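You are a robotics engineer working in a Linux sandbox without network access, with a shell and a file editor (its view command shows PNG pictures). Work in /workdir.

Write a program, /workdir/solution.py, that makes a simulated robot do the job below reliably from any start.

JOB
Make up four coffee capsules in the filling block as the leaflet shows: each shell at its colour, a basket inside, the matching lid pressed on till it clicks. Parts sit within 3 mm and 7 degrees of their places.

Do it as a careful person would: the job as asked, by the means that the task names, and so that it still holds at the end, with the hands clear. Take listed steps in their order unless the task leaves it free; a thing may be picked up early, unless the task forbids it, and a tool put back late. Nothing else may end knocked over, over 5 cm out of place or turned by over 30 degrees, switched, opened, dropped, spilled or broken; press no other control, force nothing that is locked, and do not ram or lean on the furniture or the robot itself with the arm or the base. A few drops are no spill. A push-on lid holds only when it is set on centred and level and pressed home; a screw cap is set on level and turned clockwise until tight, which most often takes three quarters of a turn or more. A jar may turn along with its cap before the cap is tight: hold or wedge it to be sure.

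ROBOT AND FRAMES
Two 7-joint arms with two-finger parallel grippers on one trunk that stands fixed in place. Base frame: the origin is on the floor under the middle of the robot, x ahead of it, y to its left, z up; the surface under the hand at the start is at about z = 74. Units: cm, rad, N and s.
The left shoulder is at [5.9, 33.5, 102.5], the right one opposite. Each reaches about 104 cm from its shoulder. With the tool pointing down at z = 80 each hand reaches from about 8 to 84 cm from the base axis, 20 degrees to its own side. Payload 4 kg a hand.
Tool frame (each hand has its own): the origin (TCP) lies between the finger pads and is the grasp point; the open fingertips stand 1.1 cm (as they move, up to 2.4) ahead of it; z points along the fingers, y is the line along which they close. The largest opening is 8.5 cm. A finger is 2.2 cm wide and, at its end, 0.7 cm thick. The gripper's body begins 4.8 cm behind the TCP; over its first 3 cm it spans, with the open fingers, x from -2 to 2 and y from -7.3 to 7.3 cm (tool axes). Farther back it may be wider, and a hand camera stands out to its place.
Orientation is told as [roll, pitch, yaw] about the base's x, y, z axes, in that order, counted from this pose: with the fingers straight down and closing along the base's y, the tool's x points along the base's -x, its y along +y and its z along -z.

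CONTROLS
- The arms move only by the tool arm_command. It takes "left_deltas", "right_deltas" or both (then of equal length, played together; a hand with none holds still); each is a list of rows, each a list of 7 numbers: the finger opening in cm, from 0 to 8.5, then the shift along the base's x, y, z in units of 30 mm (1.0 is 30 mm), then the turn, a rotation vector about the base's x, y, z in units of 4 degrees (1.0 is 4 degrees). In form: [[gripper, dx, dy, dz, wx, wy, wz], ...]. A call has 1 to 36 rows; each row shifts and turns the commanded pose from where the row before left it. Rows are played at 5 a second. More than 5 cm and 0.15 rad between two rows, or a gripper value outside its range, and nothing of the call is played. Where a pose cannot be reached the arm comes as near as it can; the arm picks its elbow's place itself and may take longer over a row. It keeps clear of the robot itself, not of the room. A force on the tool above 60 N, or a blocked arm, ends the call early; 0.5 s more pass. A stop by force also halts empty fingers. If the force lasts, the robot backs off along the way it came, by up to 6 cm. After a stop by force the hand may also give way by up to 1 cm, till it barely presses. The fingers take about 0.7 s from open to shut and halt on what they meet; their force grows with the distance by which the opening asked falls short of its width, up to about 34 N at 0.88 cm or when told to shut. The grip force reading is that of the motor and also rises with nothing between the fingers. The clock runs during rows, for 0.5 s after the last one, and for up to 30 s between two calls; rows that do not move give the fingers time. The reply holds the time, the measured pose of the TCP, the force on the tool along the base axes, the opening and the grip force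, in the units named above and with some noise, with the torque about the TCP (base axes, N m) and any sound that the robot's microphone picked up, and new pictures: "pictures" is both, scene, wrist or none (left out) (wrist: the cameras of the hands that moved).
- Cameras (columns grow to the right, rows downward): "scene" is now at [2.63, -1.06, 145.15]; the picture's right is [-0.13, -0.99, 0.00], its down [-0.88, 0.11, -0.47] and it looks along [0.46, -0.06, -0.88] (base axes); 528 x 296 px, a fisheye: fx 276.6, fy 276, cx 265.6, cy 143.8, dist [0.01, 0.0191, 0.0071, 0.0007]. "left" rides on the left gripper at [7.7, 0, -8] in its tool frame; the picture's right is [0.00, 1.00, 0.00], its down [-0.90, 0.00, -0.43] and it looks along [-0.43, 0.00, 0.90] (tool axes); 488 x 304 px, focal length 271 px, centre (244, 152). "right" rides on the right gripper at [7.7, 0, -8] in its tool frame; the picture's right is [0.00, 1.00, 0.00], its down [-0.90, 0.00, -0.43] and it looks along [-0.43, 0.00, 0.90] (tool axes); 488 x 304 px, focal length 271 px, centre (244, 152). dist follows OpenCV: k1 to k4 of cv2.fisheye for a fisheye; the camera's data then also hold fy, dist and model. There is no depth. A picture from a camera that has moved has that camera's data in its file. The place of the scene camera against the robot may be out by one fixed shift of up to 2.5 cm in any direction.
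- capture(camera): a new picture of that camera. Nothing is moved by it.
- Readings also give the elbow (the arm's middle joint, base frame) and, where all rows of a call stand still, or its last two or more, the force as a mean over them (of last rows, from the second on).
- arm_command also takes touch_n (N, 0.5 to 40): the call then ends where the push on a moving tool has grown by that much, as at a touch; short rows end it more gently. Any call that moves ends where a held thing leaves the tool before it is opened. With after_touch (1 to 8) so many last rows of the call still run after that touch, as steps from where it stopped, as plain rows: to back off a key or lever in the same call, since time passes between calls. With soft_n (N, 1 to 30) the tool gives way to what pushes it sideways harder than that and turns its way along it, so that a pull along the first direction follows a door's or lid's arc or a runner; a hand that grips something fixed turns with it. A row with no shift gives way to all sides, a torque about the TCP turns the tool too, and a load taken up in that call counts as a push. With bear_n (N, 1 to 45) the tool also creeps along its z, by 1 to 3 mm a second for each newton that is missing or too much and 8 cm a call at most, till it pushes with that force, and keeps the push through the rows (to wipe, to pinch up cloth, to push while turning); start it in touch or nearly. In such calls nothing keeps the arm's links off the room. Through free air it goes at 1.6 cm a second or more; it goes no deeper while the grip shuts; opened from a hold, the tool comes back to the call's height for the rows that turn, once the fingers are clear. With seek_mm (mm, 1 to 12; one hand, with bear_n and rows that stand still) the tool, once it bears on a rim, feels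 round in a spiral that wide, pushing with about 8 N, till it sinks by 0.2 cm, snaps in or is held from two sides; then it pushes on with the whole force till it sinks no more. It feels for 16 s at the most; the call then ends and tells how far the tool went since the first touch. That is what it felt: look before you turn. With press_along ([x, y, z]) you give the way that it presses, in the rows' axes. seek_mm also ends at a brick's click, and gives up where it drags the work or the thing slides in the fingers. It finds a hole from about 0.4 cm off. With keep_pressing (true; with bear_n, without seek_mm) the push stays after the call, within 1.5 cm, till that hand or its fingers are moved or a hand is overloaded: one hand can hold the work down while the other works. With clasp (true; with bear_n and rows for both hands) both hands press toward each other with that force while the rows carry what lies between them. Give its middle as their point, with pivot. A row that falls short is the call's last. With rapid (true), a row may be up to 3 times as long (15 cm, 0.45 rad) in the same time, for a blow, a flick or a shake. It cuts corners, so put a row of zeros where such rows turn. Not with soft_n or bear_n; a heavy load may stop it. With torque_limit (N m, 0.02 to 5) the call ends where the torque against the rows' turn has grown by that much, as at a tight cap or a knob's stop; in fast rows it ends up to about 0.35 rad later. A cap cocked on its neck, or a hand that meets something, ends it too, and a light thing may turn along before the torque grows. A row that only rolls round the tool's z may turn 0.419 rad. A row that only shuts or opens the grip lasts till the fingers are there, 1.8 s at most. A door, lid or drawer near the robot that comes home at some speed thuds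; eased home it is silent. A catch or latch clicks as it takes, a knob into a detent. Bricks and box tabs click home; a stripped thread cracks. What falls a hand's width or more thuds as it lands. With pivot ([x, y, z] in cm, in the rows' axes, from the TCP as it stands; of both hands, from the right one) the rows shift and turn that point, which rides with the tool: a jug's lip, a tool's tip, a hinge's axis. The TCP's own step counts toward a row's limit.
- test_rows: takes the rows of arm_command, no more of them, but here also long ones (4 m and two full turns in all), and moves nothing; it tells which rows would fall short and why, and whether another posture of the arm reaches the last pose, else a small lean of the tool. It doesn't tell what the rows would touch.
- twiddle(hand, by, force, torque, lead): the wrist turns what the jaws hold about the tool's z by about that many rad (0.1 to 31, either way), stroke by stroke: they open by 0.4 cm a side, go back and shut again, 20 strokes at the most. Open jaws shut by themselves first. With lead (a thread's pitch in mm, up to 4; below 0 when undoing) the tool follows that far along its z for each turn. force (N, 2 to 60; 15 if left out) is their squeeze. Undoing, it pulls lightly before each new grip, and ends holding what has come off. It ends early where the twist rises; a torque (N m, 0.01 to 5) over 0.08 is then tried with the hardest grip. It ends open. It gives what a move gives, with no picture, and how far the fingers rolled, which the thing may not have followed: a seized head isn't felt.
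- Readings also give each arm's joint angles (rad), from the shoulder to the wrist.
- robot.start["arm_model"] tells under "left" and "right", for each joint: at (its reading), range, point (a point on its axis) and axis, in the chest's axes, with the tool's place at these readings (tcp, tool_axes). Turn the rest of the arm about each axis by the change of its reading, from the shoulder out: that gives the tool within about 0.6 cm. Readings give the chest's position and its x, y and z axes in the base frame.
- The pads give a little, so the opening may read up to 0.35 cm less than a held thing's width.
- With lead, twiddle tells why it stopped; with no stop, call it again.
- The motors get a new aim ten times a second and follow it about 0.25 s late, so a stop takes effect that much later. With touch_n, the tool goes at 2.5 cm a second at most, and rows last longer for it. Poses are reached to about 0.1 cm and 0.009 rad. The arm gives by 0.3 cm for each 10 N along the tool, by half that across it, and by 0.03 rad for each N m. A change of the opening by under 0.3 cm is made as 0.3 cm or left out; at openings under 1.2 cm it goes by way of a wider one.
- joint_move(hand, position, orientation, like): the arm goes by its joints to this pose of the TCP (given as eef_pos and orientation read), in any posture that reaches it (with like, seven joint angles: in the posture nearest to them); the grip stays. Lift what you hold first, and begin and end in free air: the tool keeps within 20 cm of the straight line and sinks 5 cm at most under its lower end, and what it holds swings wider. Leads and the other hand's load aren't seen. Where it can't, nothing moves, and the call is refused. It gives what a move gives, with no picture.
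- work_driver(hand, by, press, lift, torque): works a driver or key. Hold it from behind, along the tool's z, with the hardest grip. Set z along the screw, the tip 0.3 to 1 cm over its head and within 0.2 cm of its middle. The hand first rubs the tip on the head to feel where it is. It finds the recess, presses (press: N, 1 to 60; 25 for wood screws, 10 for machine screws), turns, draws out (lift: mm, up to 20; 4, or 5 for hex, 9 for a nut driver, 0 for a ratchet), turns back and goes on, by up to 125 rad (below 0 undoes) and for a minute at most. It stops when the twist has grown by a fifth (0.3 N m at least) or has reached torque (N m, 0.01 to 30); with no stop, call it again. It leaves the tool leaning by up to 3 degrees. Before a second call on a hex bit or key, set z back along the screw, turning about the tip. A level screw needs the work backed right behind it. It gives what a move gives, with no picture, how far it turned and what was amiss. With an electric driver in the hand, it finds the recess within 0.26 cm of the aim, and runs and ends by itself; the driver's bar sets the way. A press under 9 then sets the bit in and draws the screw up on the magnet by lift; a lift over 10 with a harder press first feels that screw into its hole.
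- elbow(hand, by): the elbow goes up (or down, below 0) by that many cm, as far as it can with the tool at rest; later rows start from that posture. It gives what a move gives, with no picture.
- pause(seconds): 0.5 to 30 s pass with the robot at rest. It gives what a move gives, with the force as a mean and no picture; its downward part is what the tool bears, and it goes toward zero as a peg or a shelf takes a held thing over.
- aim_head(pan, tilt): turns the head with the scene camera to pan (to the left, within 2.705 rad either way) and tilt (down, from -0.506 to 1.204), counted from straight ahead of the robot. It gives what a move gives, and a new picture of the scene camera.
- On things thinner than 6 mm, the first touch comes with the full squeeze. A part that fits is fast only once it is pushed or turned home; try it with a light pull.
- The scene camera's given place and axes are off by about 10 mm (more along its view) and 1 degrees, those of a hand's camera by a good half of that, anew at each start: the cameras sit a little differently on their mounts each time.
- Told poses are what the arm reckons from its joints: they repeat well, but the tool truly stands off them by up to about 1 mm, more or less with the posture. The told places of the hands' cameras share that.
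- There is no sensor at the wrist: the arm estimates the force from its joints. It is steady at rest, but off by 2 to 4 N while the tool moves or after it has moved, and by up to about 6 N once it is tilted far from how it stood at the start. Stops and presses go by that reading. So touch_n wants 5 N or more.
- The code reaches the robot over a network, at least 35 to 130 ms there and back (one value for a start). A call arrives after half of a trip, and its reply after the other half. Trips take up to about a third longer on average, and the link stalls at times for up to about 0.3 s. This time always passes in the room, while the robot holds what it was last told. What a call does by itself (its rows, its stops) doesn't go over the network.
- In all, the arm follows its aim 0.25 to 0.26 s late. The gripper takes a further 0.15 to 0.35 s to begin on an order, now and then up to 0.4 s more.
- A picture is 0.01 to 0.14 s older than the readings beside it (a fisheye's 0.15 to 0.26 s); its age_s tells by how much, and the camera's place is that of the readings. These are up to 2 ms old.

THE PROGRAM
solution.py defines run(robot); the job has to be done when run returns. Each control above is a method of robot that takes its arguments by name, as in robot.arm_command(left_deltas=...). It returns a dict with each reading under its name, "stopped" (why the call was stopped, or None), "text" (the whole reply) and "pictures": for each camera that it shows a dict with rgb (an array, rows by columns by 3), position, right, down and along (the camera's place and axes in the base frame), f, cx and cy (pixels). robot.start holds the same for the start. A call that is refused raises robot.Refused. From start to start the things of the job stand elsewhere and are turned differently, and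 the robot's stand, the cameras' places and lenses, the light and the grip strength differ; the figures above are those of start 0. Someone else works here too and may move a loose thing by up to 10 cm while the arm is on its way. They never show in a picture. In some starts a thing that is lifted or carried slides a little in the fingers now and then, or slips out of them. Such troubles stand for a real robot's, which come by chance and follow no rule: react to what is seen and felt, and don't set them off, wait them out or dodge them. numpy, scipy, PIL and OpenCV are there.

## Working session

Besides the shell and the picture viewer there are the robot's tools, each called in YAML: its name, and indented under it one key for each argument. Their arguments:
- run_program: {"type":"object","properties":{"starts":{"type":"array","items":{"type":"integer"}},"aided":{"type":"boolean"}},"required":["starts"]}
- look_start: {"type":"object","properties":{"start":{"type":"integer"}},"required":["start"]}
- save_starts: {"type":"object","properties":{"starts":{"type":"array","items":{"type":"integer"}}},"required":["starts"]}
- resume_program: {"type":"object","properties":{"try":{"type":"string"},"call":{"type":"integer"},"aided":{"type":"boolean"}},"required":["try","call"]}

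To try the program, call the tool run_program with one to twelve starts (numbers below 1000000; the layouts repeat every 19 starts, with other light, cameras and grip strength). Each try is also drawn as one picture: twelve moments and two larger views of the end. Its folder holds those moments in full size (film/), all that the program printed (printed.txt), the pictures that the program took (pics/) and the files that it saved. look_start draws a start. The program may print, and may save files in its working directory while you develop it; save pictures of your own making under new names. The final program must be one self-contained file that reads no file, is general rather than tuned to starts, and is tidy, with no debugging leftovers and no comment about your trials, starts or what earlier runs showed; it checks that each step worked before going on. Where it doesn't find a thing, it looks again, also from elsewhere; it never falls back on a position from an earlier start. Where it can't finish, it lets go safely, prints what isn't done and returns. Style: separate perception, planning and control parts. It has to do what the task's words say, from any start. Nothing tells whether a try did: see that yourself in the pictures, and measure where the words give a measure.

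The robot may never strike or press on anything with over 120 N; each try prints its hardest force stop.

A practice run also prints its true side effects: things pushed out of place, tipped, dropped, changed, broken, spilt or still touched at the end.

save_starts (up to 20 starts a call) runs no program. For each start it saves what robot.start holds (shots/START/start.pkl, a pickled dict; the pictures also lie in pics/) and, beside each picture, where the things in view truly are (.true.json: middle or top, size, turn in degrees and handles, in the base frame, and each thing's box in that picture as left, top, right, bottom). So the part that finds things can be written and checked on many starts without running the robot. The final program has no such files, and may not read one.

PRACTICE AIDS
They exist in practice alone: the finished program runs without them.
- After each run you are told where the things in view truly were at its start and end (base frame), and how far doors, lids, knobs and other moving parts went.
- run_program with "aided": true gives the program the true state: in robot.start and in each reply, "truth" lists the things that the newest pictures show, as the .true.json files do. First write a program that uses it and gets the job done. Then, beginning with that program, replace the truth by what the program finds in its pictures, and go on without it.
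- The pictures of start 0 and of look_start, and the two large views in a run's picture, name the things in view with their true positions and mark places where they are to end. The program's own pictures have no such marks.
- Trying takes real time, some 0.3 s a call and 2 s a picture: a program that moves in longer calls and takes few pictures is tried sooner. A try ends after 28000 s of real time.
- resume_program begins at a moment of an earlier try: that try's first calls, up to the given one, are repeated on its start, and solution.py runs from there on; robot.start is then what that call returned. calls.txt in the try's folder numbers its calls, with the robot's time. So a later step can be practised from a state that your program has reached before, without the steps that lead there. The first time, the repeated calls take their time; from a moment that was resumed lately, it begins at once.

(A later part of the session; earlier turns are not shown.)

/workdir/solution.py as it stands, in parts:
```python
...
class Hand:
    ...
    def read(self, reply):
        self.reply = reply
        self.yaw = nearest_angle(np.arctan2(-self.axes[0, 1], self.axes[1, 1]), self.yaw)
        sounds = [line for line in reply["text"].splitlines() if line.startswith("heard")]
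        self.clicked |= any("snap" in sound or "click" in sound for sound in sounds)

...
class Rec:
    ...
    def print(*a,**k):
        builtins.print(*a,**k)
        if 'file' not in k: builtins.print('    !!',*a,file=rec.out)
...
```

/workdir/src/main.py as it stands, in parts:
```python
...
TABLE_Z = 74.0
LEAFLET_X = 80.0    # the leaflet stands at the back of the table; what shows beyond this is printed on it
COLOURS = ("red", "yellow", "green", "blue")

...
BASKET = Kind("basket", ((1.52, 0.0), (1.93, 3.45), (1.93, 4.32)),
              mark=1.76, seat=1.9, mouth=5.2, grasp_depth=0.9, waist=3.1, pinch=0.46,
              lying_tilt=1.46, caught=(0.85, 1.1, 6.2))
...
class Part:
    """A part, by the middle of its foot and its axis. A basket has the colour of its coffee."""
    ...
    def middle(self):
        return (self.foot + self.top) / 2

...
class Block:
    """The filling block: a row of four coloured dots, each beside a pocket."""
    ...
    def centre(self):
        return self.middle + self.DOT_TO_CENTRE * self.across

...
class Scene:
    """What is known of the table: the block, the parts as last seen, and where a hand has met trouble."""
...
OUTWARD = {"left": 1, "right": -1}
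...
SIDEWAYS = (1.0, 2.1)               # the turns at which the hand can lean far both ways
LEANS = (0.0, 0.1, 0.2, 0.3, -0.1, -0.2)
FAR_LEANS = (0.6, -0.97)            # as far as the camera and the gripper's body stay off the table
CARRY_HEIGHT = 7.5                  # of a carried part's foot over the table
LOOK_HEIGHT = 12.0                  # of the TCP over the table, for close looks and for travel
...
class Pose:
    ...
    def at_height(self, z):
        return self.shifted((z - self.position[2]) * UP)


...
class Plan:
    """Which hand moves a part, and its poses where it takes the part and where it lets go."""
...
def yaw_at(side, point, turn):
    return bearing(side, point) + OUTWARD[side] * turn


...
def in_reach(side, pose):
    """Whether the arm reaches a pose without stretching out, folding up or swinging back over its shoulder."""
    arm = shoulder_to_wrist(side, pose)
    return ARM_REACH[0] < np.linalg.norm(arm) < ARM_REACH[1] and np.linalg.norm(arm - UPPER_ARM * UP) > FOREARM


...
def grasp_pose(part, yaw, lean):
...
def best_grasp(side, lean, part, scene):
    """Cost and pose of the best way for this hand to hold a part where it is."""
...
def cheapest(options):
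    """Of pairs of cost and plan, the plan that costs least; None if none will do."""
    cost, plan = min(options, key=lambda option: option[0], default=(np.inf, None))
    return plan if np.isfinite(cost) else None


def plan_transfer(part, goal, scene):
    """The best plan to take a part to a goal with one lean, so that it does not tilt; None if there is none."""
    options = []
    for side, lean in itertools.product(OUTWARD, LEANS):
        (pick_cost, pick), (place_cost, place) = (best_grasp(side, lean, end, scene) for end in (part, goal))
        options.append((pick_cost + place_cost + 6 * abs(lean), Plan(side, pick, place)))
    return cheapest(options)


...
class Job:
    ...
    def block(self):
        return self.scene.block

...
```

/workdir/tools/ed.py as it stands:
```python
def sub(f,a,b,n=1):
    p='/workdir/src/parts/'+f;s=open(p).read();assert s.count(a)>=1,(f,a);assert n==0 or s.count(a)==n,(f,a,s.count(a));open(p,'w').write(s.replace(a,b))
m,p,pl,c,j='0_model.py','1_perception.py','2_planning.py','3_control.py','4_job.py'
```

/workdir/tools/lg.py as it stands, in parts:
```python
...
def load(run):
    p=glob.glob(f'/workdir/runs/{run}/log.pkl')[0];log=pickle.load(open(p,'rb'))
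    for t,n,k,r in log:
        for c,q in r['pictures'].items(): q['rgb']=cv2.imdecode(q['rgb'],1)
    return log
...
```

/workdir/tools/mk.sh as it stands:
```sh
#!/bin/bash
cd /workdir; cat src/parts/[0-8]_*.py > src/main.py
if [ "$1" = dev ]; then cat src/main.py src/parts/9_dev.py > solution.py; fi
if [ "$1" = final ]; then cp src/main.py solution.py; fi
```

```bash
cd /workdir; cat src/parts/1_perception.py; cat src/parts/9_dev.py; cat tools/mc.py; cat tools/hook4.py
```

```text
# ======================================================================================
# Perception
# ======================================================================================

HUES = {"red": (-30, 10), "brown": (8, 36), "yellow": (34, 72), "green": (80, 180), "blue": (198, 270)}
SATURATIONS = (0.18, 0.32, 0.46, 0.6, 0.75)     # at which patches are cut out
VIVID, DULL = 0.42, 0.3                         # the least saturation of a part's colour; of coffee or in glare
FAIR_FIT, GOOD_FIT = 0.5, 0.6                   # scores that confirm a part and that find one
FINE_FIT, CLEAN_FIT = 0.75, 0.9                 # scores that tell its tilt and its height
FREE_TILT_TOLL = 0.15                           # off the score of a fit that may tilt at will
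HEADINGS = np.arange(12) * np.pi / 6            # that are tried for a part that does not stand
LEANING_TILT = 1.0                              # of a part that leans on the block's side


class Camera:
    """A pinhole camera as the robot tells it, corrected by how it sits on its mount."""

    def __init__(self, picture, mount):
        left, _, right = np.linalg.svd(np.column_stack([picture[key] for key in ("right", "down", "along")]))
        told = left @ right
        self.position = np.asarray(picture["position"]) + told @ mount[:3]
        self.axes = told @ Rotation.from_rotvec(mount[3:]).as_matrix()
        self.focal = picture["f"]
        self.centre = np.array([picture["cx"], picture["cy"]])

    def project(self, points):
        local = (points - self.position) @ self.axes
        return self.centre + self.focal * local[..., :2] / np.maximum(local[..., 2:], 0.5)

    def on_level(self, pixel, z):
        ray = self.axes @ np.append((pixel - self.centre) / self.focal, 1.0)
        return self.position + ray * (z - self.position[2]) / min(ray[2], -0.05)

    def scale(self, point):
        """Pixels for each cm at that place."""
        return self.focal / max((point - self.position) @ self.axes[:, 2], 0.5)


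class View(Camera):
    """One picture of a hand's camera, with a mask of where it has a clear sight."""

    def __init__(self, reply, side, mount):
        self.picture = reply["pictures"][side]
        super().__init__(self.picture, mount)
        self.light = cv2.GaussianBlur((self.picture["rgb"].astype(np.float32) / 255) ** 2.2, (0, 0), 0.7)
        rgb = self.light ** (1 / 2.2)
        self.lab = cv2.cvtColor(rgb, cv2.COLOR_RGB2Lab)
        self.hsv = cv2.cvtColor(rgb, cv2.COLOR_RGB2HSV)
        self.clear = np.zeros(rgb.shape[:2], np.uint8)
        self.clear[3:-3, 3:-3] = 1
        self._hide_fingers(reply, side)

    def _hide_fingers(self, reply, side):
        tcp, axes = np.array(reply[f"{side}_eef_pos"]), tool_axes(reply[f"{side}_orientation"])
        gap = reply[f"{side}_finger_gap"]
        inner, tip = gap / 2 - 0.1, fingertip(gap) + 0.1
        pad = [(inner, tip), (inner + 0.9, tip), (inner + 1.7, tip - 4.0), (inner, tip - 4.0)]
        link = [(inner, tip - 3.4), (inner + 2.6, tip - 3.4), (7.5, -6.0), (1.0, -6.0)]
        for sign, (corners, half) in itertools.product((-1, 1), ((pad, 1.2), (link, 1.9))):
            self.hide(tcp + np.array([(x, sign * y, z) for y, z in corners for x in (-half, half)]) @ axes.T)

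    def hide(self, points):
        """Mask what lies behind the hull of these points."""
        hull = cv2.convexHull(np.round(self.project(points)).astype(np.int32))
        cv2.fillConvexPoly(self.clear, hull, 0)

    def sample(self, image, points):
        pixels = self.project(points).astype(np.float32)[None]
        return cv2.remap(image, pixels[..., 0], pixels[..., 1], cv2.INTER_NEAREST)[0]

    def sees(self, points):
        return self.sample(self.clear, points) > 0

    def blobs(self, colour):
        """Middle and area of each patch of this colour, cut out at several saturations."""
        hued = is_hue(self.hsv, colour) & (self.hsv[..., 2] > 0.05)
        return [blob for saturation in SATURATIONS for blob in self._patches(hued & (self.hsv[..., 1] > saturation))]

    def pale_blobs(self):
        """Middle and area of each patch that is warmer in tone than its surroundings, but not gaily coloured."""
        warmth = np.clip(4 * self.lab[..., 2] + 128, 0, 255).astype(np.uint8)
        excess = (warmth.astype(int) - cv2.medianBlur(warmth, 121)) / 4
        plain = (self.hsv[..., 1] < VIVID) | is_hue(self.hsv, "brown")
        return [blob for level in (2.5, 4, 6, 9) for blob in self._patches(plain & (excess > level))]

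    def _patches(self, mask):
        mask = cv2.morphologyEx(mask.astype(np.uint8) & self.clear, cv2.MORPH_OPEN, np.ones((3, 3), np.uint8))
        for contour in cv2.findContours(mask, cv2.RETR_EXTERNAL, cv2.CHAIN_APPROX_SIMPLE)[0]:
            moments = cv2.moments(cv2.convexHull(contour))
            if moments["m00"] > 8:
                yield np.array([moments["m10"], moments["m01"]]) / moments["m00"], moments["m00"]

    def edges(self, pixels, normals, reach):
        """How far along each normal the clearest edge within reach lies, and its strength."""
        steps = np.arange(-np.ceil(reach) - 1.5, np.ceil(reach) + 1.6, 0.5)
        grid = (pixels[:, None] + steps[:, None] * normals[:, None]).astype(np.float32)
        light, lab = (cv2.remap(image, grid[..., 0], grid[..., 1], cv2.INTER_LINEAR, borderMode=cv2.BORDER_REPLICATE)
                      for image in (self.light, self.lab))
        slope = np.linalg.norm(light[:, 4:] - light[:, :-4], axis=2)
        peaks = (slope[:, 1:-1] >= slope[:, :-2]) & (slope[:, 1:-1] >= slope[:, 2:])
        strength = peaks * np.linalg.norm((lab[:, 5:-1] - lab[:, 1:-5]) * [0.6, 1.0, 1.0], axis=2)
        steps = steps[3:-3]
        rows, best = np.arange(len(pixels)), (strength / (1 + (steps / reach) ** 2)).argmax(axis=1)
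        before, peak, after = (slope[rows, best + step] for step in range(3))
        between = np.clip(0.5 * (before - after) / np.minimum(before - 2 * peak + after, -1e-9), -1, 1)
        return steps[best] + 0.5 * between, strength[rows, best]


def is_hue(hsv, colour):
    """Which pixels have the hue of this colour. A bluish light turns brown toward red as it pales it."""
    low, high = HUES[colour]
    if colour == "brown":
        low = low - 40 * np.maximum(0.85 - hsv[..., 1], 0.0)
    return (hsv[..., 0] - low) % 360 < high - low


def has_colour(view, points, colour, saturation=VIVID):
    """Whether most of those of the points that are in sight show this colour."""
    hsv = view.sample(view.hsv, points)[view.sees(points)]
    return len(hsv) > 0 and np.mean(is_hue(hsv, colour) & (hsv[:, 1] > saturation)) > 0.6


def ring(radius, height):
    """Points round an edge that circles the z axis, each with the direction in which it runs."""
    outward = circle(0.0, 1.0)
    return np.stack([radius * outward + height * UP, np.cross(UP, outward)], axis=1)


def flanks(eye, lower, upper):
    """Points, each with its direction, on the two lines along which a cone about z turns out of sight."""
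    (r0, z0), (r1, z1) = lower, upper
    cosine = (r0 + (r1 - r0) * (eye[2] - z0) / (z1 - z0)) / max(np.hypot(*eye[:2]), 1e-6)
    angles = np.arctan2(eye[1], eye[0]) + np.arccos(cosine) * np.array([-1, 1]) if abs(cosine) < 1 else []
    ends = [(r0 * direction(angle) + z0 * UP, r1 * direction(angle) + z1 * UP) for angle in angles]
    edges = [(a + share * (b - a), (b - a) / np.linalg.norm(b - a))
             for a, b in ends for share in np.linspace(0.15, 0.85, round(3 * (z1 - z0)))]
    return np.reshape(edges, (-1, 2, 3))


def on_silhouette(eye, kind, points):
    """Which points of a part (eye and points in its own frame) stand against the background."""
    radii, heights = np.array(kind.outline).T
    rays = (points - eye) / np.linalg.norm(points - eye, axis=1, keepdims=True)
    probes = points[:, None] + rays[:, None] * np.arange(-5, 5, 0.08)[:, None]
    within = abs(probes[..., 2] - kind.height / 2) < kind.height / 2 - 0.03
    widths = np.interp(probes[..., 2], heights, radii) * within
    return np.all(np.hypot(probes[..., 0], probes[..., 1]) > widths - 0.04, axis=1)


def visible_edges(view, part):
    """The edges of a part that a picture can show, counted from its middle, and how many are its mark's."""
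    kind, frame = part.kind, part.frame
    eye = (view.position - part.foot) @ frame
    mark = ring(kind.mark, kind.height)
    if eye[2] < kind.height + 0.3 * np.linalg.norm(eye):
        mark = mark[:0]
    elif kind is SHELL:
        mark = mark[mark[:, 0, :2] @ eye[:2] >= 0]
    walls = [(lower, upper) for lower, upper in zip(kind.outline, kind.outline[1:]) if upper[1] - lower[1] > 0.8]
    outline = np.vstack([ring(*corner) for corner in kind.outline] + [flanks(eye, *wall) for wall in walls])
    points, runs = outline[:, 0], outline[:, 1]
    shown = np.linalg.norm(np.cross(runs, points - eye), axis=1) > 0.3 * np.linalg.norm(eye)
    shown &= np.linalg.norm(points[:, None] - mark[:, 0], axis=2).min(axis=1, initial=np.inf) > 0.3
    shown &= points[:, 2] > (kind.mouth - kind.seat if part.sunk else -1)
    foot_in_sight = (points[shown, 2] == 0) & (eye[2] < -0.5 * np.linalg.norm(eye))
    shown[shown] = foot_in_sight | on_silhouette(eye, kind, points[shown])
    return (np.vstack([mark, outline[shown]]) - [kind.height / 2 * UP, np.zeros(3)]) @ frame.T, len(mark)


def fit_edges(view, place, edges, slack, play, hinges=(), grain=0.05):
    """Move a rigid set of edge points about a place till they lie on edges of the picture.

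    They may be off by slack sideways, their height is known to within play, and they may turn about the hinges.
    Gives the shift, the turn, which points are in clear sight and which found their edge to within grain.
    """
    hinges = np.reshape(hinges, (-1, 3))
    scale = view.scale(place)
    tolerance = max(0.85, grain * scale)
    stiffness = np.diag([0.01, 0.01, (4 * tolerance / play) ** 2] + [1.0] * len(hinges))
    motion = np.zeros(len(stiffness))
    for reach in np.maximum(np.array([slack, slack, slack / 2, slack / 4, 0.12, 0.12]) * scale, 2.5):
        arms, runs = np.swapaxes(edges @ Rotation.from_rotvec(motion[3:] @ hinges).as_matrix().T, 0, 1)
        points = place + motion[:3] + arms
        seen = view.sees(points)
        if seen.sum() < 10:
            return motion[:3], motion[3:] @ hinges, seen, np.zeros_like(seen)
        pixels = view.project(points)
        along, *flows = ((view.project(points + 0.01 * way) - pixels) / 0.01
                         for way in (runs, *np.eye(3), *np.cross(hinges[:, None], arms)))
        normals = along[:, ::-1] * [1, -1] / np.linalg.norm(along, axis=1, keepdims=True)
        slopes = np.column_stack([(flow * normals).sum(axis=1) for flow in flows])
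        misses, strength = view.edges(pixels, normals, reach)
        usable, step = seen & (strength > 2.0), np.zeros_like(motion)
        for width in np.geomspace(reach, 0.6 * tolerance, 6):
            weighted = slopes.T * usable / (1 + ((misses - slopes @ step) / width) ** 2)
            step = np.linalg.solve(weighted @ slopes + stiffness, weighted @ misses - stiffness @ motion)
        motion += step
    return motion[:3], motion[3:] @ hinges, seen, usable & (abs(misses - slopes @ step) < tolerance)


def share_matched(seen, matched):
    return matched.sum() / max(seen.sum(), 0.6 * len(seen)) if len(seen) else 1.0


def measure_disc(view, centre, radius, slack, in_sight=0.8):
    """The centre of a level disc near the given one, and how well it fits (0 to 1) if enough of it is in sight."""
    shift, _, seen, matched = fit_edges(view, centre, ring(radius, 0.0), slack, play=20.0)
    if not 0.75 < view.scale(centre + shift) / view.scale(centre) < 1.25 or seen.mean() < in_sight:
        return centre, 0.0
    return view.on_level(view.project(centre + shift), centre[2]), share_matched(seen, matched)


def fit_part(view, guess, slack=0.6, play=0.1, hinges=()):
    """A part of this shape fitted to the edges near the guess, with its score."""
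    edges, marks = visible_edges(view, guess)
    grain = 0.05 if guess.upright else 0.09
    shift, turn, seen, matched = fit_edges(view, guess.middle, edges, slack, play, hinges, grain)
    score = share_matched(seen, matched)
    if guess.kind is LID:
        score = min(score, share_matched(seen[:marks], matched[:marks]) + 0.15)
    return replace(guess.shifted(shift).turned(turn), score=score - FREE_TILT_TOLL * guess.propped)


def is_genuine(view, part):
    """Whether the picture shows the part's colour where it should. A lid's top may glare, so its wall counts too."""
    if not part.upright:
        body = part.middle + circle(0.0, 1.2) @ part.frame.T
        if part.kind is BASKET:
            hsv = view.sample(view.hsv, body)
            return np.mean(is_hue(hsv, part.colour) | (hsv[:, 1] < VIVID)) > 0.6
        return has_colour(view, body, part.colour)
    if has_colour(view, circle(part.top, 1.3), part.colour, VIVID if part.kind is SHELL else DULL):
        return True
    wall = circle(part.middle, part.kind.radius)
    return part.kind is LID and has_colour(view, wall[np.argsort(span(wall, view.position))[:9]], part.colour)


def measure_part(view, guess, play=0.1):
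    """A part near the guess that rests as the guess does; it has no score unless its colour is right."""
    hinges = [UP] if guess.lying else []
    if guess.propped:
        hinges, play = guess.frame.T[:2], 0.4
    part = fit_part(view, guess, play=play, hinges=hinges)
    if len(hinges):
        part = fit_part(view, part, slack=0.3, play=play, hinges=hinges)
    return part if is_genuine(view, part) else replace(part, score=0.0)


def measure_held(view, guess, closing_axis):
    """A part between the fingers, which may have slid there or swung about the line that they close along.

    Glints on a rim can look like either, so each has to fit clearly better than the plainer account.
    """
    part = fit_part(view, guess, play=0.05)
    slid = fit_part(view, fit_part(view, guess, play=0.5), slack=0.2, play=0.5)
    if slid.score > min(part.score + 0.12, CLEAN_FIT):
        part = slid
    swings = [fit_part(view, guess.turned(angle * closing_axis), play=0.5, hinges=[closing_axis])
              for angle in (-0.2, 0.0, 0.2)]
    swung = fit_part(view, max(swings, key=lambda each: each.score), slack=0.2, play=0.5, hinges=[closing_axis])
    if swung.score > max(slid.score + 0.05, FINE_FIT) and swung.axis @ guess.axis < np.cos(0.05):
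        part = swung
    return part


def in_place(view, goal):
    """The part as the picture shows it at its goal, or None if it is not there."""
    part = measure_part(view, goal, play=0.2)
    return part if part.score > GOOD_FIT and span(part.foot, goal.foot) < 0.6 else None


def resting_places(view, pixel, kind, colour, height, block):
    """The ways in which a part could stand if its axis, at this height, shows at this pixel."""
    on_table, on_block, seated = (view.on_level(pixel, TABLE_Z + z + height) - height * UP
< truncated lines 275-278 >
...1.2:
        yield Part(kind, colour, on_block)
    if block.from_pockets(seated) < 1.2:
        yield Part(kind, colour, seated, sunk=True)


def guess_upright(view, block):
    """Upright parts that could account for the picture's patches of colour."""
    guesses = []
    for colour in HUES:
        sought = [(BASKET, BASKET.mark, BASKET.height)] if colour == "brown" else \
            [(SHELL, SHELL.radius, 0.75 * SHELL.height), (LID, LID.radius, 0.5 * LID.height)]
        for (pixel, area), (kind, radius, height) in itertools.product(view.blobs(colour), sought):
            for guess in resting_places(view, pixel, kind, colour, height, block):
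                size = area / (np.pi * (radius * view.scale(guess.foot + height * UP)) ** 2)
                known = any(other.is_like(guess) and np.linalg.norm(other.foot - guess.foot) < 0.3 for other in guesses)
                if 0.4 < size < 1.9 and not known:
                    guesses.append(guess)
    return guesses


def guess_fallen(view, like, block):
    """Parts like this one, fallen over on the table, that could account for patches of the picture."""
    kind, places = like.kind, []
    for pixel, area in view.pale_blobs() if kind is BASKET else view.blobs(like.colour):
        place = view.on_level(pixel, TABLE_Z + kind.height / 2)
        size = area / (2 * kind.radius * kind.height * view.scale(place) ** 2)
        in_sight = view.sees(circle(place, 2.5)).mean() > 0.8
        known = any(span(place, other) < 0.5 for other in places)
        if 0.4 < size < 2.6 and in_sight and block.outside(place) > -1 and not known:
            places.append(place)
    for place in places:
        rests = [(np.pi, 0.0, False)] + [(kind.lying_tilt, heading, False) for heading in HEADINGS]
        if block.outside(place) < 4:
            rests += itertools.product((LEANING_TILT, np.pi - LEANING_TILT), HEADINGS, [True])
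        for rest in rests:
            guess = like.posed(place, *rest).resting_on(TABLE_Z)
            guess = guess.centred_on(view.on_level(view.project(place), guess.middle[2]))
            if block.outside(guess.middle) > 1:
                yield guess


def guess_caught(view, like, block):
    """Parts like this one that hang tilted on the rim of a pocket or of a capsule."""
    tilt, offset, height = like.kind.caught
    for colour, heading in itertools.product(COLOURS, HEADINGS):
        middle = block.pocket(colour) + offset * direction(heading) + (height - block.HEIGHT) * UP
        if view.sees(circle(middle, 2.5)).mean() > 0.8:
            yield like.posed(middle, tilt, heading, propped=True)


def find_parts(view, scene, fallen=None):
    """The parts that the picture shows: those that were known, upright ones, and fallen ones like the given part."""
    known = [part for part in scene.parts if view.sees(part.top[None])[0]]
    guesses = known + guess_upright(view, scene.block)
    if fallen:
        guesses += [*guess_fallen(view, fallen, scene.block), *guess_caught(view, fallen, scene.block)]
    fits = [(measure_part(view, guess), 0.1 * guess.upright + 0.03 * (guess in known))
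            for guess in guesses if guess.middle[0] < LEAFLET_X]
    parts = []
    for part, _ in sorted(fits, key=lambda fit: -fit[0].score - fit[1]):
        pixel, scale = view.project(part.middle), view.scale(part.middle)
        taken = any(span(view.project(other.middle), pixel) < 2 * scale or span(other.middle, part.middle) < 2.5
                    for other in parts)
        if part.score > GOOD_FIT and not taken:
            parts.append(part)
    return parts


def find_dots(view, z):
    """Colour and centre of each disc at this height that looks like one of the block's dots."""
    dots = []
    for colour in COLOURS:
        for pixel, area in view.blobs(colour):
            guess = view.on_level(pixel, z)
            size = area / (np.pi * (Block.DOT_RADIUS * view.scale(guess)) ** 2)
            if 0.25 < size < 2.2 and all(span(guess, other) > 0.6 for hue, other in dots if hue == colour):
                centre, score = measure_disc(view, guess, Block.DOT_RADIUS, 0.3)
                if score > GOOD_FIT:
                    dots.append((colour, centre))
    return dots


def matching_dots(dots, block, within):
    """For each of the block's colours the nearest of these dots, if there is one near where it is expected."""
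    ranked = sorted(dots, key=lambda dot: -span(dot[1], block.dot(dot[0])))
    return {colour: centre for colour, centre in ranked if span(centre, block.dot(colour)) < within}


def find_block(view, colours=None):
    """The block, if the picture shows it: by its dots if their order is known, else by dots and pockets."""
    dots = find_dots(view, TABLE_Z + Block.HEIGHT)
    orders = [colours] if colours else itertools.permutations(COLOURS)
    found = []
    for order, ((one, first), (other, last)) in itertools.product(orders, itertools.permutations(dots, 2)):
        steps = order.index(other) - order.index(one)
        if steps < 2 or abs(span(first, last) / (steps * Block.PITCH) - 1) > 0.1:
            continue
        middle = first + (1.5 - order.index(one)) * (last - first) / steps
        block = Block(middle, np.arctan2(last[1] - first[1], last[0] - first[0]), order)
        if len(matching_dots(dots, block, within=1.2)) >= (3 if colours else 4):
            pockets = sum(measure_disc(view, block.pocket(colour), Block.POCKET_RADIUS, 0.6)[1] for colour in order)
            if colours or pockets > 1.5:
                found.append((pockets, block))
    return max(found, key=lambda entry: entry[0], default=(0.0, None))[1]


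def sight_dots(view, block):
    """Colour and pixel of each of the block's dots that the picture shows."""
    dots = matching_dots(find_dots(view, block.middle[2]), block, within=3.0)
    return [(colour, view.project(centre)) for colour, centre in dots.items()]


def block_offset(view, block):
    """The little by which the picture shows the block off its place; None if it does not show it there."""
    dots = matching_dots(find_dots(view, block.middle[2]), block, within=0.5)
    return np.median([centre - block.dot(colour) for colour, centre in dots.items()], axis=0) if dots else None


def block_in_place(view, block, held):
    """Whether the picture shows, past a held part, a dot, a pocket or a seated part where the block should have it."""
    def shows(colour):
        centre, score = measure_disc(view, block.pocket(colour), Block.POCKET_RADIUS, 0.4, in_sight=0.3)
        empty = score > FAIR_FIT and span(centre, block.pocket(colour)) < 0.4
        return empty or any(in_place(view, block.seated(kind, colour)) for kind in KINDS)

    view.hide(np.vstack([circle(held.foot + height * UP, radius) for radius, height in held.kind.outline]))
    return block_offset(view, block) is not None or any(shows(colour) for colour in COLOURS)


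def calibrate(sightings, block):
    """How a camera sits on its mount and where the block is, from dots seen from several poses.

    sightings holds (picture, [(colour, pixel), ...]). Gives mount, block and the misfit in pixels.
    """
    def misses(values):
        placed = replace(block, middle=values[6:9], heading=values[9])
        cameras = [(Camera(picture, values[:6]), dots) for picture, dots in sightings]
        return np.ravel([camera.project(placed.dot(colour)) - pixel
                         for camera, dots in cameras for colour, pixel in dots])

    def residuals(values):
        doubts = np.r_[[0.6] * 3, [0.012] * 3, block.doubt, block.doubt, 0.02, block.doubt / 10]
        return np.r_[misses(values) / 0.3, (values - beliefs) / doubts]

    beliefs = np.r_[np.zeros(6), block.middle, block.heading]
    values = least_squares(residuals, beliefs, loss="soft_l1").x
    placed = replace(block, middle=values[6:9], heading=values[9], doubt=0.1)
    return values[:6], placed, np.percentile(abs(misses(values)), 80)


# ---------------- development tail ----------------
import pickle, sys, time as _time, traceback
class Rec:
    def __init__(s,robot): s.r=robot;s.start=robot.start;s.Refused=robot.Refused;s.log=[];s.job=None;s.out=open('trace.txt','w');s.truth=[];s.keep('start',{},robot.start)
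    def keep(s,name,kw,rep):
        f=sys._getframe(2);st=[];what=''
        while f:
            n=f.f_code.co_name
            if n=='complete':what=f.f_locals['colour']+' '+f.f_locals['kind'].name
            if 'self' in f.f_locals and n not in('play','move','run','complete','attempt','f','call'):st.append(n)
            f=f.f_back
        tag=(what+' '+'/'.join(st[::-1][-3:])).strip()
        r=dict(rep);r['pictures']={c:{**p,'rgb':cv2.imencode('.png',p['rgb'])[1]} for c,p in rep.get('pictures',{}).items()}
        if s.job: r['dev']=dict(mounts={k:h.mount for k,h in s.job.hands.items()},block=s.job.block and (s.job.block.middle,s.job.block.heading,s.job.block.colours))
        if rep.get('truth'): s.truth=rep['truth']
        s.log.append((tag,name,kw,r))
        side='left' if 'left_deltas' in kw or kw.get('hand')=='left' else 'right'
        if name!='start':
            notes=[l[:90] for l in rep['text'].split('\n') if l.startswith('heard') or 'reach' in l]
            print(len(s.log)-1,rep['time'],tag,side[0],rep[side+'_eef_pos'],rep[side+'_orientation'],'F',rep[side+'_contact_force'],'gap',rep[side+'_finger_gap'],rep[side+'_gripper_force'],(rep['stopped'] or '')[:70],notes or '',file=s.out,flush=True)
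    def __getattr__(s,name):
        def f(**kw):
            rep=getattr(s.r,name)(**kw);s.keep(name,kw,rep);return rep
        return f
_run,_Job,_measure,_held,_find,_cal,_lower=run,Job,measure_part,measure_held,find_parts,calibrate,Hand.lower
def run(robot):
    global Job,measure_part,measure_held,find_parts,calibrate,print
    rec=Rec(robot);KN={'shell':SHELL,'lid':LID,'basket':BASKET};np.set_printoptions(precision=2,suppress=True,linewidth=200)
    import builtins
    def print(*a,**k):
        builtins.print(*a,**k)
        if 'file' not in k: builtins.print('    !!',*a,file=rec.out)
    def Job(r):
        rec.job=_Job(r)
        if 'HOOK' in globals(): HOOK(rec.job)
        return rec.job
    def tell(who,guess,p,k):
        t=[t for t in rec.truth if t['name'].endswith(guess.kind.name) and np.linalg.norm(t['centre']-guess.middle)<1.5]
        print('    M',who,guess.kind.name,'score %.2f'%p.score,'moved',p.middle-guess.middle,'tilt %.1f'%np.degrees(p.tilt),*(['err',p.middle-t[0]['centre'],t[0]['tilt']] if t else []),file=rec.out)
        rec.log[-1][3].setdefault('meas',[]).append((who,guess.kind.name,guess.colour,guess.foot,guess.sunk,k,guess.axis));return p
    def measure_part(view,guess,**k):
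        p=_measure(view,guess,**k);who=sys._getframe(1).f_code.co_name
        return p if who in('<genexpr>','<listcomp>','find_parts') else tell(who,guess,p,k)
    def measure_held(view,guess,a): return tell('held',guess,_held(view,guess,a),{})
    def show(c,P):
        print('    '+c,[f'{p.colour[:2]}.{p.kind.name[0]} {p.middle.round(1)} {p.score:.2f}'+('' if p.upright else f' t{np.degrees(p.tilt):.0f} h{np.degrees(p.heading):.0f}') for p in P],file=rec.out);return P
    def find_parts(*a): return show('P',_find(*a))
    def lower(self,pose):
        left=_lower(self,pose);print('    L %.2f'%left,self.load and self.load.kind.name,file=rec.out);return left
    Hand.lower=lower
    def calibrate(s,b):
        m,b,e=_cal(s,b);print('    C',[len(d) for _,d in s],m[:3],m[3:]*100,b.centre,np.degrees(b.heading).round(1),round(e,2),file=rec.out);return m,b,e
    t0=_time.process_time()
    try: _run(rec)
    finally:
        print('calls',len(rec.log),'sim',rec.log[-1][3]['time'],'cpu',round(_time.process_time()-t0));pickle.dump(rec.log,open('log.pkl','wb'));rec.out.close()
import sys;sys.path[:0]=['tools','src']
from pv import *
import json,collections
LAY=[]
for s in range(19):
    P=[];b=None
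    for d in [s]+[x for x in range(1000,1080) if x%19==s]:
        for c in('scene','left','right'):
            T=json.load(open(f'shots/{d}/pics/000_{c}.true.json'))['things']
            b=b or next((t for t in T if 'block' in t['name']),None)
            for q in tparts({'truth':T}):
                if all(span(q.foot,o.foot)>2 for o in P): P.append(q)
    LAY.append((b,P))
def mk(c,yaw):
    a=np.radians(yaw);return Block(np.r_[c[:2],77.4]-3.25*np.array([-np.sin(a),np.cos(a),0]),a,COLOURS)
if __name__=='__main__':
    rng=np.random.RandomState(0);bad=0;N=int(sys.argv[1]);leans=collections.Counter();t0=time.time()
    for n in range(N):
        b,P=LAY[rng.randint(19)];c=np.array([rng.uniform(49,60),rng.uniform(-6,18)]);sh=np.r_[c-b['centre'][:2],0]
        B=mk(c,b['yaw']+rng.uniform(-4,4));parts=[q.shifted(sh) for q in P];S=Scene(B,parts);fails=[]
        for kind in KINDS:
            for col in COLOURS:
                g=B.seated(kind,col);C=S.candidates(g)
                if not C: continue
                for q in C:
                    pl=plan_transfer(q,g,S)
                    if pl: leans[pl.pick.lean]+=1;S.forget(q);break
                else: fails.append((kind.name,col,C[0].foot[:2].round().tolist(),g.foot[:2].round().tolist(),'relay' if plan_transfer(C[0],C[0],S) else 'OUT'));S.forget(C[0])
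        if fails: bad+=1;print(fails)
    print(bad,'of',N,leans,time.time()-t0,[len(P) for _,P in LAY])
def HOOK(job):
    put=job.put;st={'rng':None,'n':{}}
    def dropping_put(goal,yaw):
        if st['rng'] is None: st['rng']=np.random.RandomState(int(job.block.middle[0]*1000+job.hand.mount[0]*1e4)%100000)
        rng=st['rng'];col=min(COLOURS,key=lambda c:span(job.block.pocket(c),goal.foot));key=(goal.kind.name,col)
        n=st['n'][key]=st['n'].get(key,0)+1
        if n<=DROPS[goal.kind.name].get(col,0):
            hand=job.hand;d=rng.uniform(*DROP_D[goal.kind.name]);u=direction(job.block.heading+np.pi/2*rng.choice([-1,1])+rng.uniform(-.3,.3))
            at=goal.middle+d*u
            job.carry(goal.middle,yaw);hand.move(hand.pose.shifted((at-hand.held.middle)*[1,1,0]),1.3)
            part=hand.held;hand.load=None;hand.set_opening(hand.opening+1.5);job.strayed=part.centred_on(hand.position)
            hand.look()
            T=[t for t in hand.reply.get('truth',[]) if t['name'].endswith(goal.kind.name) and (goal.kind is BASKET or t['name'].startswith(goal.colour))]
            T=sorted(T,key=lambda t:span(np.array(t['centre']),at)-20*(t['tilt']>3))
            for t in T[:1]:
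                c=np.array(t['centre'])-goal.middle
                print('D',col[0],goal.kind.name[0],'%.1f>'%d,'%.1f %.1f %.1f t'%(c@job.block.along,c@job.block.across,c[2]),t['tilt'])
            raise Setback('drop')
        return put(goal,yaw)
    job.put=dropping_put
    import builtins
    op=builtins.print
    def quiet(*a,**k):
        if 'file' in k or not any(w in str(a[0]) for w in (': drop','askew')): op(*a,**k)
    builtins.print=quiet
A=dict.fromkeys(COLOURS,1);DROPS={'shell':A,'basket':A,'lid':A};DROP_D={'shell':(1.3,5.),'basket':(1.,5.),'lid':(.3,5.)}
```

```bash
cd /workdir; cp -r src/parts src/parts_v033; cat > /tmp/e1.py <<'EOF'
import sys;sys.path.insert(0,'tools')
from ed import *
sub(m,"LEAFLET_X = 80.0    # the leaflet stands at the back of the table; what shows beyond this is printed on it\n",
      "LEAFLET_BEHIND = 30.0   # the leaflet stands behind the block; what shows farther back than this is printed on it\n")
sub(p,"if guess.middle[0] < LEAFLET_X]","if guess.middle[0] < scene.block.centre[0] + LEAFLET_BEHIND]")
sub(pl,"LEANS = (0.0, 0.1, 0.2, 0.3, -0.1, -0.2)\n","LEANS = (0.0, 0.1, 0.2, 0.3, -0.1, -0.2)\nREACHING_LEANS = (0.4, 0.5)         # for what is out of reach otherwise\n")
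sub(pl,'''    options = []
    for side, lean in itertools.product(OUTWARD, LEANS):
        (pick_cost, pick), (place_cost, place) = (best_grasp(side, lean, end, scene) for end in (part, goal))
        options.append((pick_cost + place_cost + 6 * abs(lean), Plan(side, pick, place)))
    return cheapest(options)
''','''    def options(leans):
        for side, lean in itertools.product(OUTWARD, leans):
            (pick_cost, pick), (place_cost, place) = (best_grasp(side, lean, end, scene) for end in (part, goal))
            yield pick_cost + place_cost + 6 * abs(lean), Plan(side, pick, place)

    return cheapest(options(LEANS)) or cheapest(options(REACHING_LEANS))
''')
EOF
python3 /tmp/e1.py; tools/mk.sh dev
cat > tools/hook5.py <<'EOF'

def HOOK(job):
    global LEANS
    LEANS=(0.5,)
EOF
cat tools/hook5.py >> solution.py
cat > /tmp/reach.py <<'EOF'
import sys;sys.path[:0]=['tools','src']
from main import *
B=Block(np.array([54.,5,77.4]),-np.pi/2,COLOURS);S=Scene(B,[])
for y in (-10,0,10,20):
  out=[]
  for lean in (0.3,0.4,0.5,0.6):
    far=0
    for x in np.arange(70,98,1.):
        q=Part(BASKET,'brown',np.array([x,y,74.]))
        if any(in_reach(s,g) and in_reach(s,g.at_height(86)) for s in OUTWARD for g in [grasp_pose(q,yaw_at(s,q.middle,0.3),lean)]): far=x
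    out.append(far)
  print(y,out)
EOF
python3 /tmp/reach.py
python3 - <<'EOF'
import json
for s in range(19):
    T=json.load(open(f'/workdir/shots/{s}/pics/000_scene.true.json'))['things']
    b=next((t for t in T if 'block' in t['name']),None);l=next((t for t in T if 'leaflet' in t['name']),None)
    print(s,b and b['centre'],l and l['centre'],l and l['size'],l and l['yaw'])
EOF
```

```text
-10 [np.float64(82.0), np.float64(85.0), np.float64(88.0), np.float64(91.0)]
0 [np.float64(78.0), np.float64(82.0), np.float64(85.0), np.float64(88.0)]
10 [np.float64(82.0), np.float64(85.0), np.float64(88.0), np.float64(91.0)]
20 [np.float64(84.0), np.float64(88.0), np.float64(91.0), np.float64(93.0)]
0 [53.6, 1.9, 75.7] None None None
1 [59.3, 9.9, 75.7] None None None
2 [51.0, 15.7, 75.7] [88.3, 12.9, 87.3] [42.0, 19.3, 26.5] -91.0
3 [56.8, 8.6, 75.7] None None None
4 [56.5, -0.8, 75.7] None None None
5 [50.7, 5.9, 75.7] None None None
6 [57.3, 13.0, 75.7] [89.5, 15.2, 87.3] [42.0, 19.3, 26.5] -96.0
7 [54.8, -0.6, 75.7] [90.7, 11.1, 87.3] [42.0, 19.3, 26.5] -100.0
8 [52.9, -0.6, 75.7] None None None
9 [54.2, -5.3, 75.7] None None None
10 [51.0, 4.5, 75.7] [89.0, -0.2, 87.3] [42.0, 19.3, 26.5] -85.0
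11 [49.5, 7.8, 75.7] [84.6, 10.9, 87.3] [42.0, 19.3, 26.5] -94.0
12 [53.4, 0.3, 75.7] None None None
13 [52.5, 9.5, 75.7] None None None
14 [52.2, 5.0, 75.7] [86.2, 5.8, 87.3] [42.0, 19.3, 26.5] -94.0
15 [58.2, -3.7, 75.7] None None None
16 [49.8, 17.6, 75.7] None None None
17 [49.5, 6.5, 75.7] [88.6, 8.0, 87.3] [42.0, 19.3, 26.5] -86.0
18 [54.9, 10.4, 75.7] None None None
```

run_program:
  starts: [1003]
  aided: true

```text
start 1003: the program ran to its end; ended at 559 s after 357 calls; force stops 0; side effects: none; picture: runs/034_start1003/film.png
truly, at the start (base frame, cm): filling block middle [58.2, -3.7, 75.7], turned -75.0 degrees; red capsule shell middle [72.7, 24.4, 75.8], turned -19.0 degrees; filled coffee basket middle [74.7, 5.7, 76.2], turned -58.0 degrees; yellow capsule shell middle [42.1, 19.7, 75.8], turned -76.0 degrees; filled coffee basket middle [76.9, -3.6, 76.2], turned -83.0 degrees; green capsule shell middle [63.3, 33.0, 75.8], turned 100.0 degrees; filled coffee basket middle [74.9, -11.3, 76.2], turned 122.0 degrees; blue capsule shell middle [59.8, 23.7, 75.8], turned 25.0 degrees; filled coffee basket middle [72.7, -18.9, 76.2], turned -154.0 degrees; red capsule lid middle [45.0, -29.0, 75.0], turned 15.0 degrees; yellow capsule lid middle [70.4, -38.1, 75.0], turned -86.0 degrees; green capsule lid middle [58.6, -30.9, 75.0], turned 55.0 degrees; blue capsule lid middle [67.1, -28.7, 75.0], turned -83.0 degrees; leaflet middle [93.5, -0.8, 87.3], turned -87.0 degrees
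truly, at the end (base frame, cm): filling block middle [58.2, -3.7, 75.7], turned -75.0 degrees; red capsule shell middle [55.5, 7.2, 77.4], turned -39.0 degrees; filled coffee basket middle [55.4, 7.2, 78.0], turned -63.0 degrees; yellow capsule shell middle [57.5, 0.0, 77.4], turned -152.0 degrees; filled coffee basket middle [57.5, 0.0, 78.0], turned -74.0 degrees; green capsule shell middle [59.5, -7.2, 77.4], turned 87.0 degrees; filled coffee basket middle [59.4, -7.3, 78.0], turned 142.0 degrees; filled coffee basket middle [61.6, -14.4, 78.0], turned -101.0 degrees; red capsule lid middle [55.5, 7.2, 79.6], turned 54.0 degrees; yellow capsule lid middle [57.5, 0.0, 79.6], turned -39.0 degrees; green capsule lid middle [59.5, -7.2, 79.8], turned 49.0 degrees; blue capsule lid middle [61.5, -14.4, 79.8], turned -90.0 degrees
shell of the yellow capsule: it has moved
all four capsules are made up
calls 358 sim 559.2 cpu 28
```

```bash
cd /workdir; tools/mk.sh dev; cat tools/hook4.py >> solution.py; awk 'length>120' src/main.py
```

```text
(no output)
```

run_program:
  starts: [1007,1016]
  aided: true

```text
start 1007: the program ran to its end; ended at 1764 s after 982 calls; force stops 0; side effects: none; picture: runs/035_start1007/film.png
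truly, at the start (base frame, cm): filling block middle [53.6, 1.9, 75.7], turned -91.0 degrees; red capsule shell middle [67.4, 27.6, 75.8], turned -67.0 degrees; filled coffee basket middle [70.4, 11.2, 76.2], turned -30.0 degrees; yellow capsule shell middle [56.2, 26.1, 75.8], turned -11.0 degrees; filled coffee basket middle [63.5, 1.9, 76.2], turned 45.0 degrees; green capsule shell middle [56.1, 37.7, 75.8], turned -93.0 degrees; filled coffee basket middle [72.8, -2.4, 76.2], turned -63.0 degrees; blue capsule shell middle [37.5, 24.2, 75.8], turned 18.0 degrees; filled coffee basket middle [70.2, -14.5, 76.2], turned -112.0 degrees; red capsule lid middle [53.6, -27.8, 75.0], turned 85.0 degrees; yellow capsule lid middle [64.7, -33.1, 75.0], turned 121.0 degrees; green capsule lid middle [37.8, -19.7, 75.0], turned -91.0 degrees; blue capsule lid middle [67.3, -22.3, 75.0], turned -48.0 degrees
truly, at the end (base frame, cm): filling block middle [53.6, 1.9, 75.7], turned -91.0 degrees; red capsule shell middle [54.1, 13.1, 77.4], turned -8.0 degrees; yellow capsule shell middle [54.0, 5.5, 77.4], turned 59.0 degrees; filled coffee basket middle [53.7, -9.3, 78.0], turned 176.0 degrees; green capsule shell middle [53.7, -1.9, 77.4], turned -149.0 degrees; filled coffee basket middle [53.6, -1.8, 78.0], turned -164.0 degrees; blue capsule shell middle [53.6, -9.4, 77.4], turned 18.0 degrees; red capsule lid middle [54.1, 13.1, 79.6], turned -101.0 degrees; yellow capsule lid middle [54.0, 5.5, 79.6], turned -64.0 degrees; green capsule lid middle [53.7, -1.9, 79.6], turned 144.0 degrees; blue capsule lid middle [53.6, -9.4, 79.6], turned -80.0 degrees
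D r s 2.3> -0.1 -2.1 1.8 t 0
D y s 3.4> -1.0 -3.1 1.8 t 0
D g s 4.9> -0.2 -7.5 -1.6 t 0
D b s 1.5> -0.5 -1.3 1.8 t 0
D r b 3.0> 0.1 10.1 -2.0 t 180
D y b 2.0> -7.4 10.0 -2.0 t 180
basket of the yellow capsule: it has moved
D b b 4.1> -3.0 -7.0 -2.3 t 84
basket of the blue capsule: it is no longer where it was seen
D r l 4.1> -1.4 -12.9 -4.6 t 180
D y l 0.7> 1.8 7.9 -4.6 t 180
D g l 1.3> 2.0 8.4 -4.6 t 180
D b l 0.9> -2.0 -10.8 -4.6 t 180
lid of the blue capsule: it did not come down on the table
all four capsules are made up
calls 983 sim 1763.8 cpu 180

start 1016: the program ran to its end; ended at 1882 s after 992 calls; force stops 0; side effects: none; picture: runs/035_start1016/film.png
truly, at the start (base frame, cm): filling block middle [54.2, -5.3, 75.7], turned -87.0 degrees; red capsule shell middle [68.3, 15.8, 75.8], turned -28.0 degrees; filled coffee basket middle [76.3, 5.2, 76.2], turned 32.0 degrees; yellow capsule shell middle [39.4, 6.9, 75.8], turned -154.0 degrees; filled coffee basket middle [74.4, -2.4, 76.2], turned 17.0 degrees; green capsule shell middle [56.1, 32.8, 75.8], turned -69.0 degrees; filled coffee basket middle [64.7, -17.7, 76.2], turned 143.0 degrees; blue capsule shell middle [43.5, 25.7, 75.8], turned -110.0 degrees; filled coffee basket middle [74.7, -8.9, 76.2], turned -2.0 degrees; red capsule lid middle [51.5, -41.5, 75.0], turned 42.0 degrees; yellow capsule lid middle [73.0, -27.9, 75.0], turned 99.0 degrees; green capsule lid middle [60.5, -34.4, 75.0], turned 0.0 degrees; blue capsule lid middle [74.0, -17.4, 75.0], turned -41.0 degrees; leaflet middle [91.9, 4.3, 87.3], turned -94.0 degrees
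truly, at the end (base frame, cm): filling block middle [54.2, -5.3, 75.7], turned -87.0 degrees; red capsule shell middle [53.8, 5.9, 77.4], turned 52.0 degrees; yellow capsule shell middle [54.3, -1.6, 77.4], turned -7.0 degrees; filled coffee basket middle [54.7, -9.2, 78.0], turned 81.0 degrees; green capsule shell middle [54.7, -9.1, 77.4], turned -96.0 degrees; blue capsule shell middle [55.1, -16.5, 77.4], turned 135.0 degrees; filled coffee basket middle [55.1, -16.4, 78.0], turned -55.0 degrees; red capsule lid middle [53.8, 5.9, 79.6], turned -180.0 degrees; yellow capsule lid middle [54.3, -1.7, 79.8], turned -42.0 degrees; green capsule lid middle [54.7, -9.1, 79.6], turned -122.0 degrees; blue capsule lid middle [55.1, -16.5, 79.6], turned 173.0 degrees
D r s 4.6> 1.1 -9.1 -1.2 t 75
D y s 4.7> 0.1 8.6 -1.2 t 76
shell of the yellow capsule: it is no longer where it was seen
D g s 3.6> 0.7 3.6 1.8 t 0
D b s 3.1> 0.7 -2.9 1.8 t 0
D r b 3.0> -0.4 9.9 -2.3 t 84
D y b 1.3> -7.9 9.9 -2.3 t 84
D g b 1.8> -0.3 11.9 -2.0 t 180
D b b 1.0> -0.1 0.3 2.1 t 45
D r l 3.0> 0.4 8.7 -4.6 t 180
D y l 3.3> -1.8 -11.1 -3.0 t 90
lid of the yellow capsule: it is no longer where it was seen
lid of the yellow capsule: it is no longer where it was seen
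D g l 3.8> 0.4 -14.0 -4.6 t 180
D b l 1.4> 1.0 8.7 -4.6 t 180
all four capsules are made up
calls 993 sim 1882.0 cpu 158
```

```bash
cd /workdir; tools/mk.sh final; python3 -m py_compile solution.py && python3 - <<'EOF'
import ast,re,collections
s=open('solution.py').read();t=ast.parse(s)
defs=set()
for n in ast.walk(t):
    if isinstance(n,(ast.FunctionDef,ast.ClassDef)): defs.add(n.name)
    if isinstance(n,ast.Name) and isinstance(n.ctx,ast.Store): defs.add(n.id)
    if isinstance(n,ast.arg): defs.add(n.arg)
    if isinstance(n,ast.alias): defs.add((n.asname or n.name))
    if isinstance(n,ast.Attribute) and isinstance(n.ctx,ast.Store): defs.add(n.attr)
use=collections.Counter()
for n in ast.walk(t):
    if isinstance(n,ast.Name) and isinstance(n.ctx,ast.Load): use[n.id]+=1
    if isinstance(n,ast.Attribute) and isinstance(n.ctx,ast.Load): use[n.attr]+=1
print('unused',sorted(d for d in defs if not use[d]))
print([l for l in s.splitlines() if re.search(r'truth|open\(|pickle|trial|start \d|debug|TODO',l)])
print(len(s.splitlines()),max(map(len,s.splitlines())))
EOF
head -24 solution.py; tail -12 solution.py; md5sum solution.py; cp solution.py src/final_v036.py
```

```text
unused ['_']
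[]
1408 120
"""Make up four coffee capsules in the filling block: shells, then baskets, then lids.

Lengths are in cm, angles in rad, forces in N and places in the robot's base frame.
The file has five parts: the things, perception, planning, control and the job itself.
"""
import contextlib
import itertools
from dataclasses import dataclass, field, replace

import cv2
import numpy as np
from scipy.optimize import least_squares
from scipy.spatial.transform import Rotation

# ======================================================================================
# The things
# ======================================================================================

UP = np.array([0.0, 0.0, 1.0])
TABLE_Z = 74.0
LEAFLET_BEHIND = 30.0   # the leaflet stands behind the block; what shows farther back than this is printed on it
COLOURS = ("red", "yellow", "green", "blue")


            hand.lower(hand.pose.shifted((TABLE_Z - hand.held.z_range[0]) * UP))
            hand.release()


def run(robot):
    job = Job(robot)
    try:
        job.run()
    except (Setback, GiveUp) as trouble:
        print(f"stopped: {trouble}")
    finally:
        job.finish()
149bd86aecab6a67aaab43df59057829  solution.py
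```

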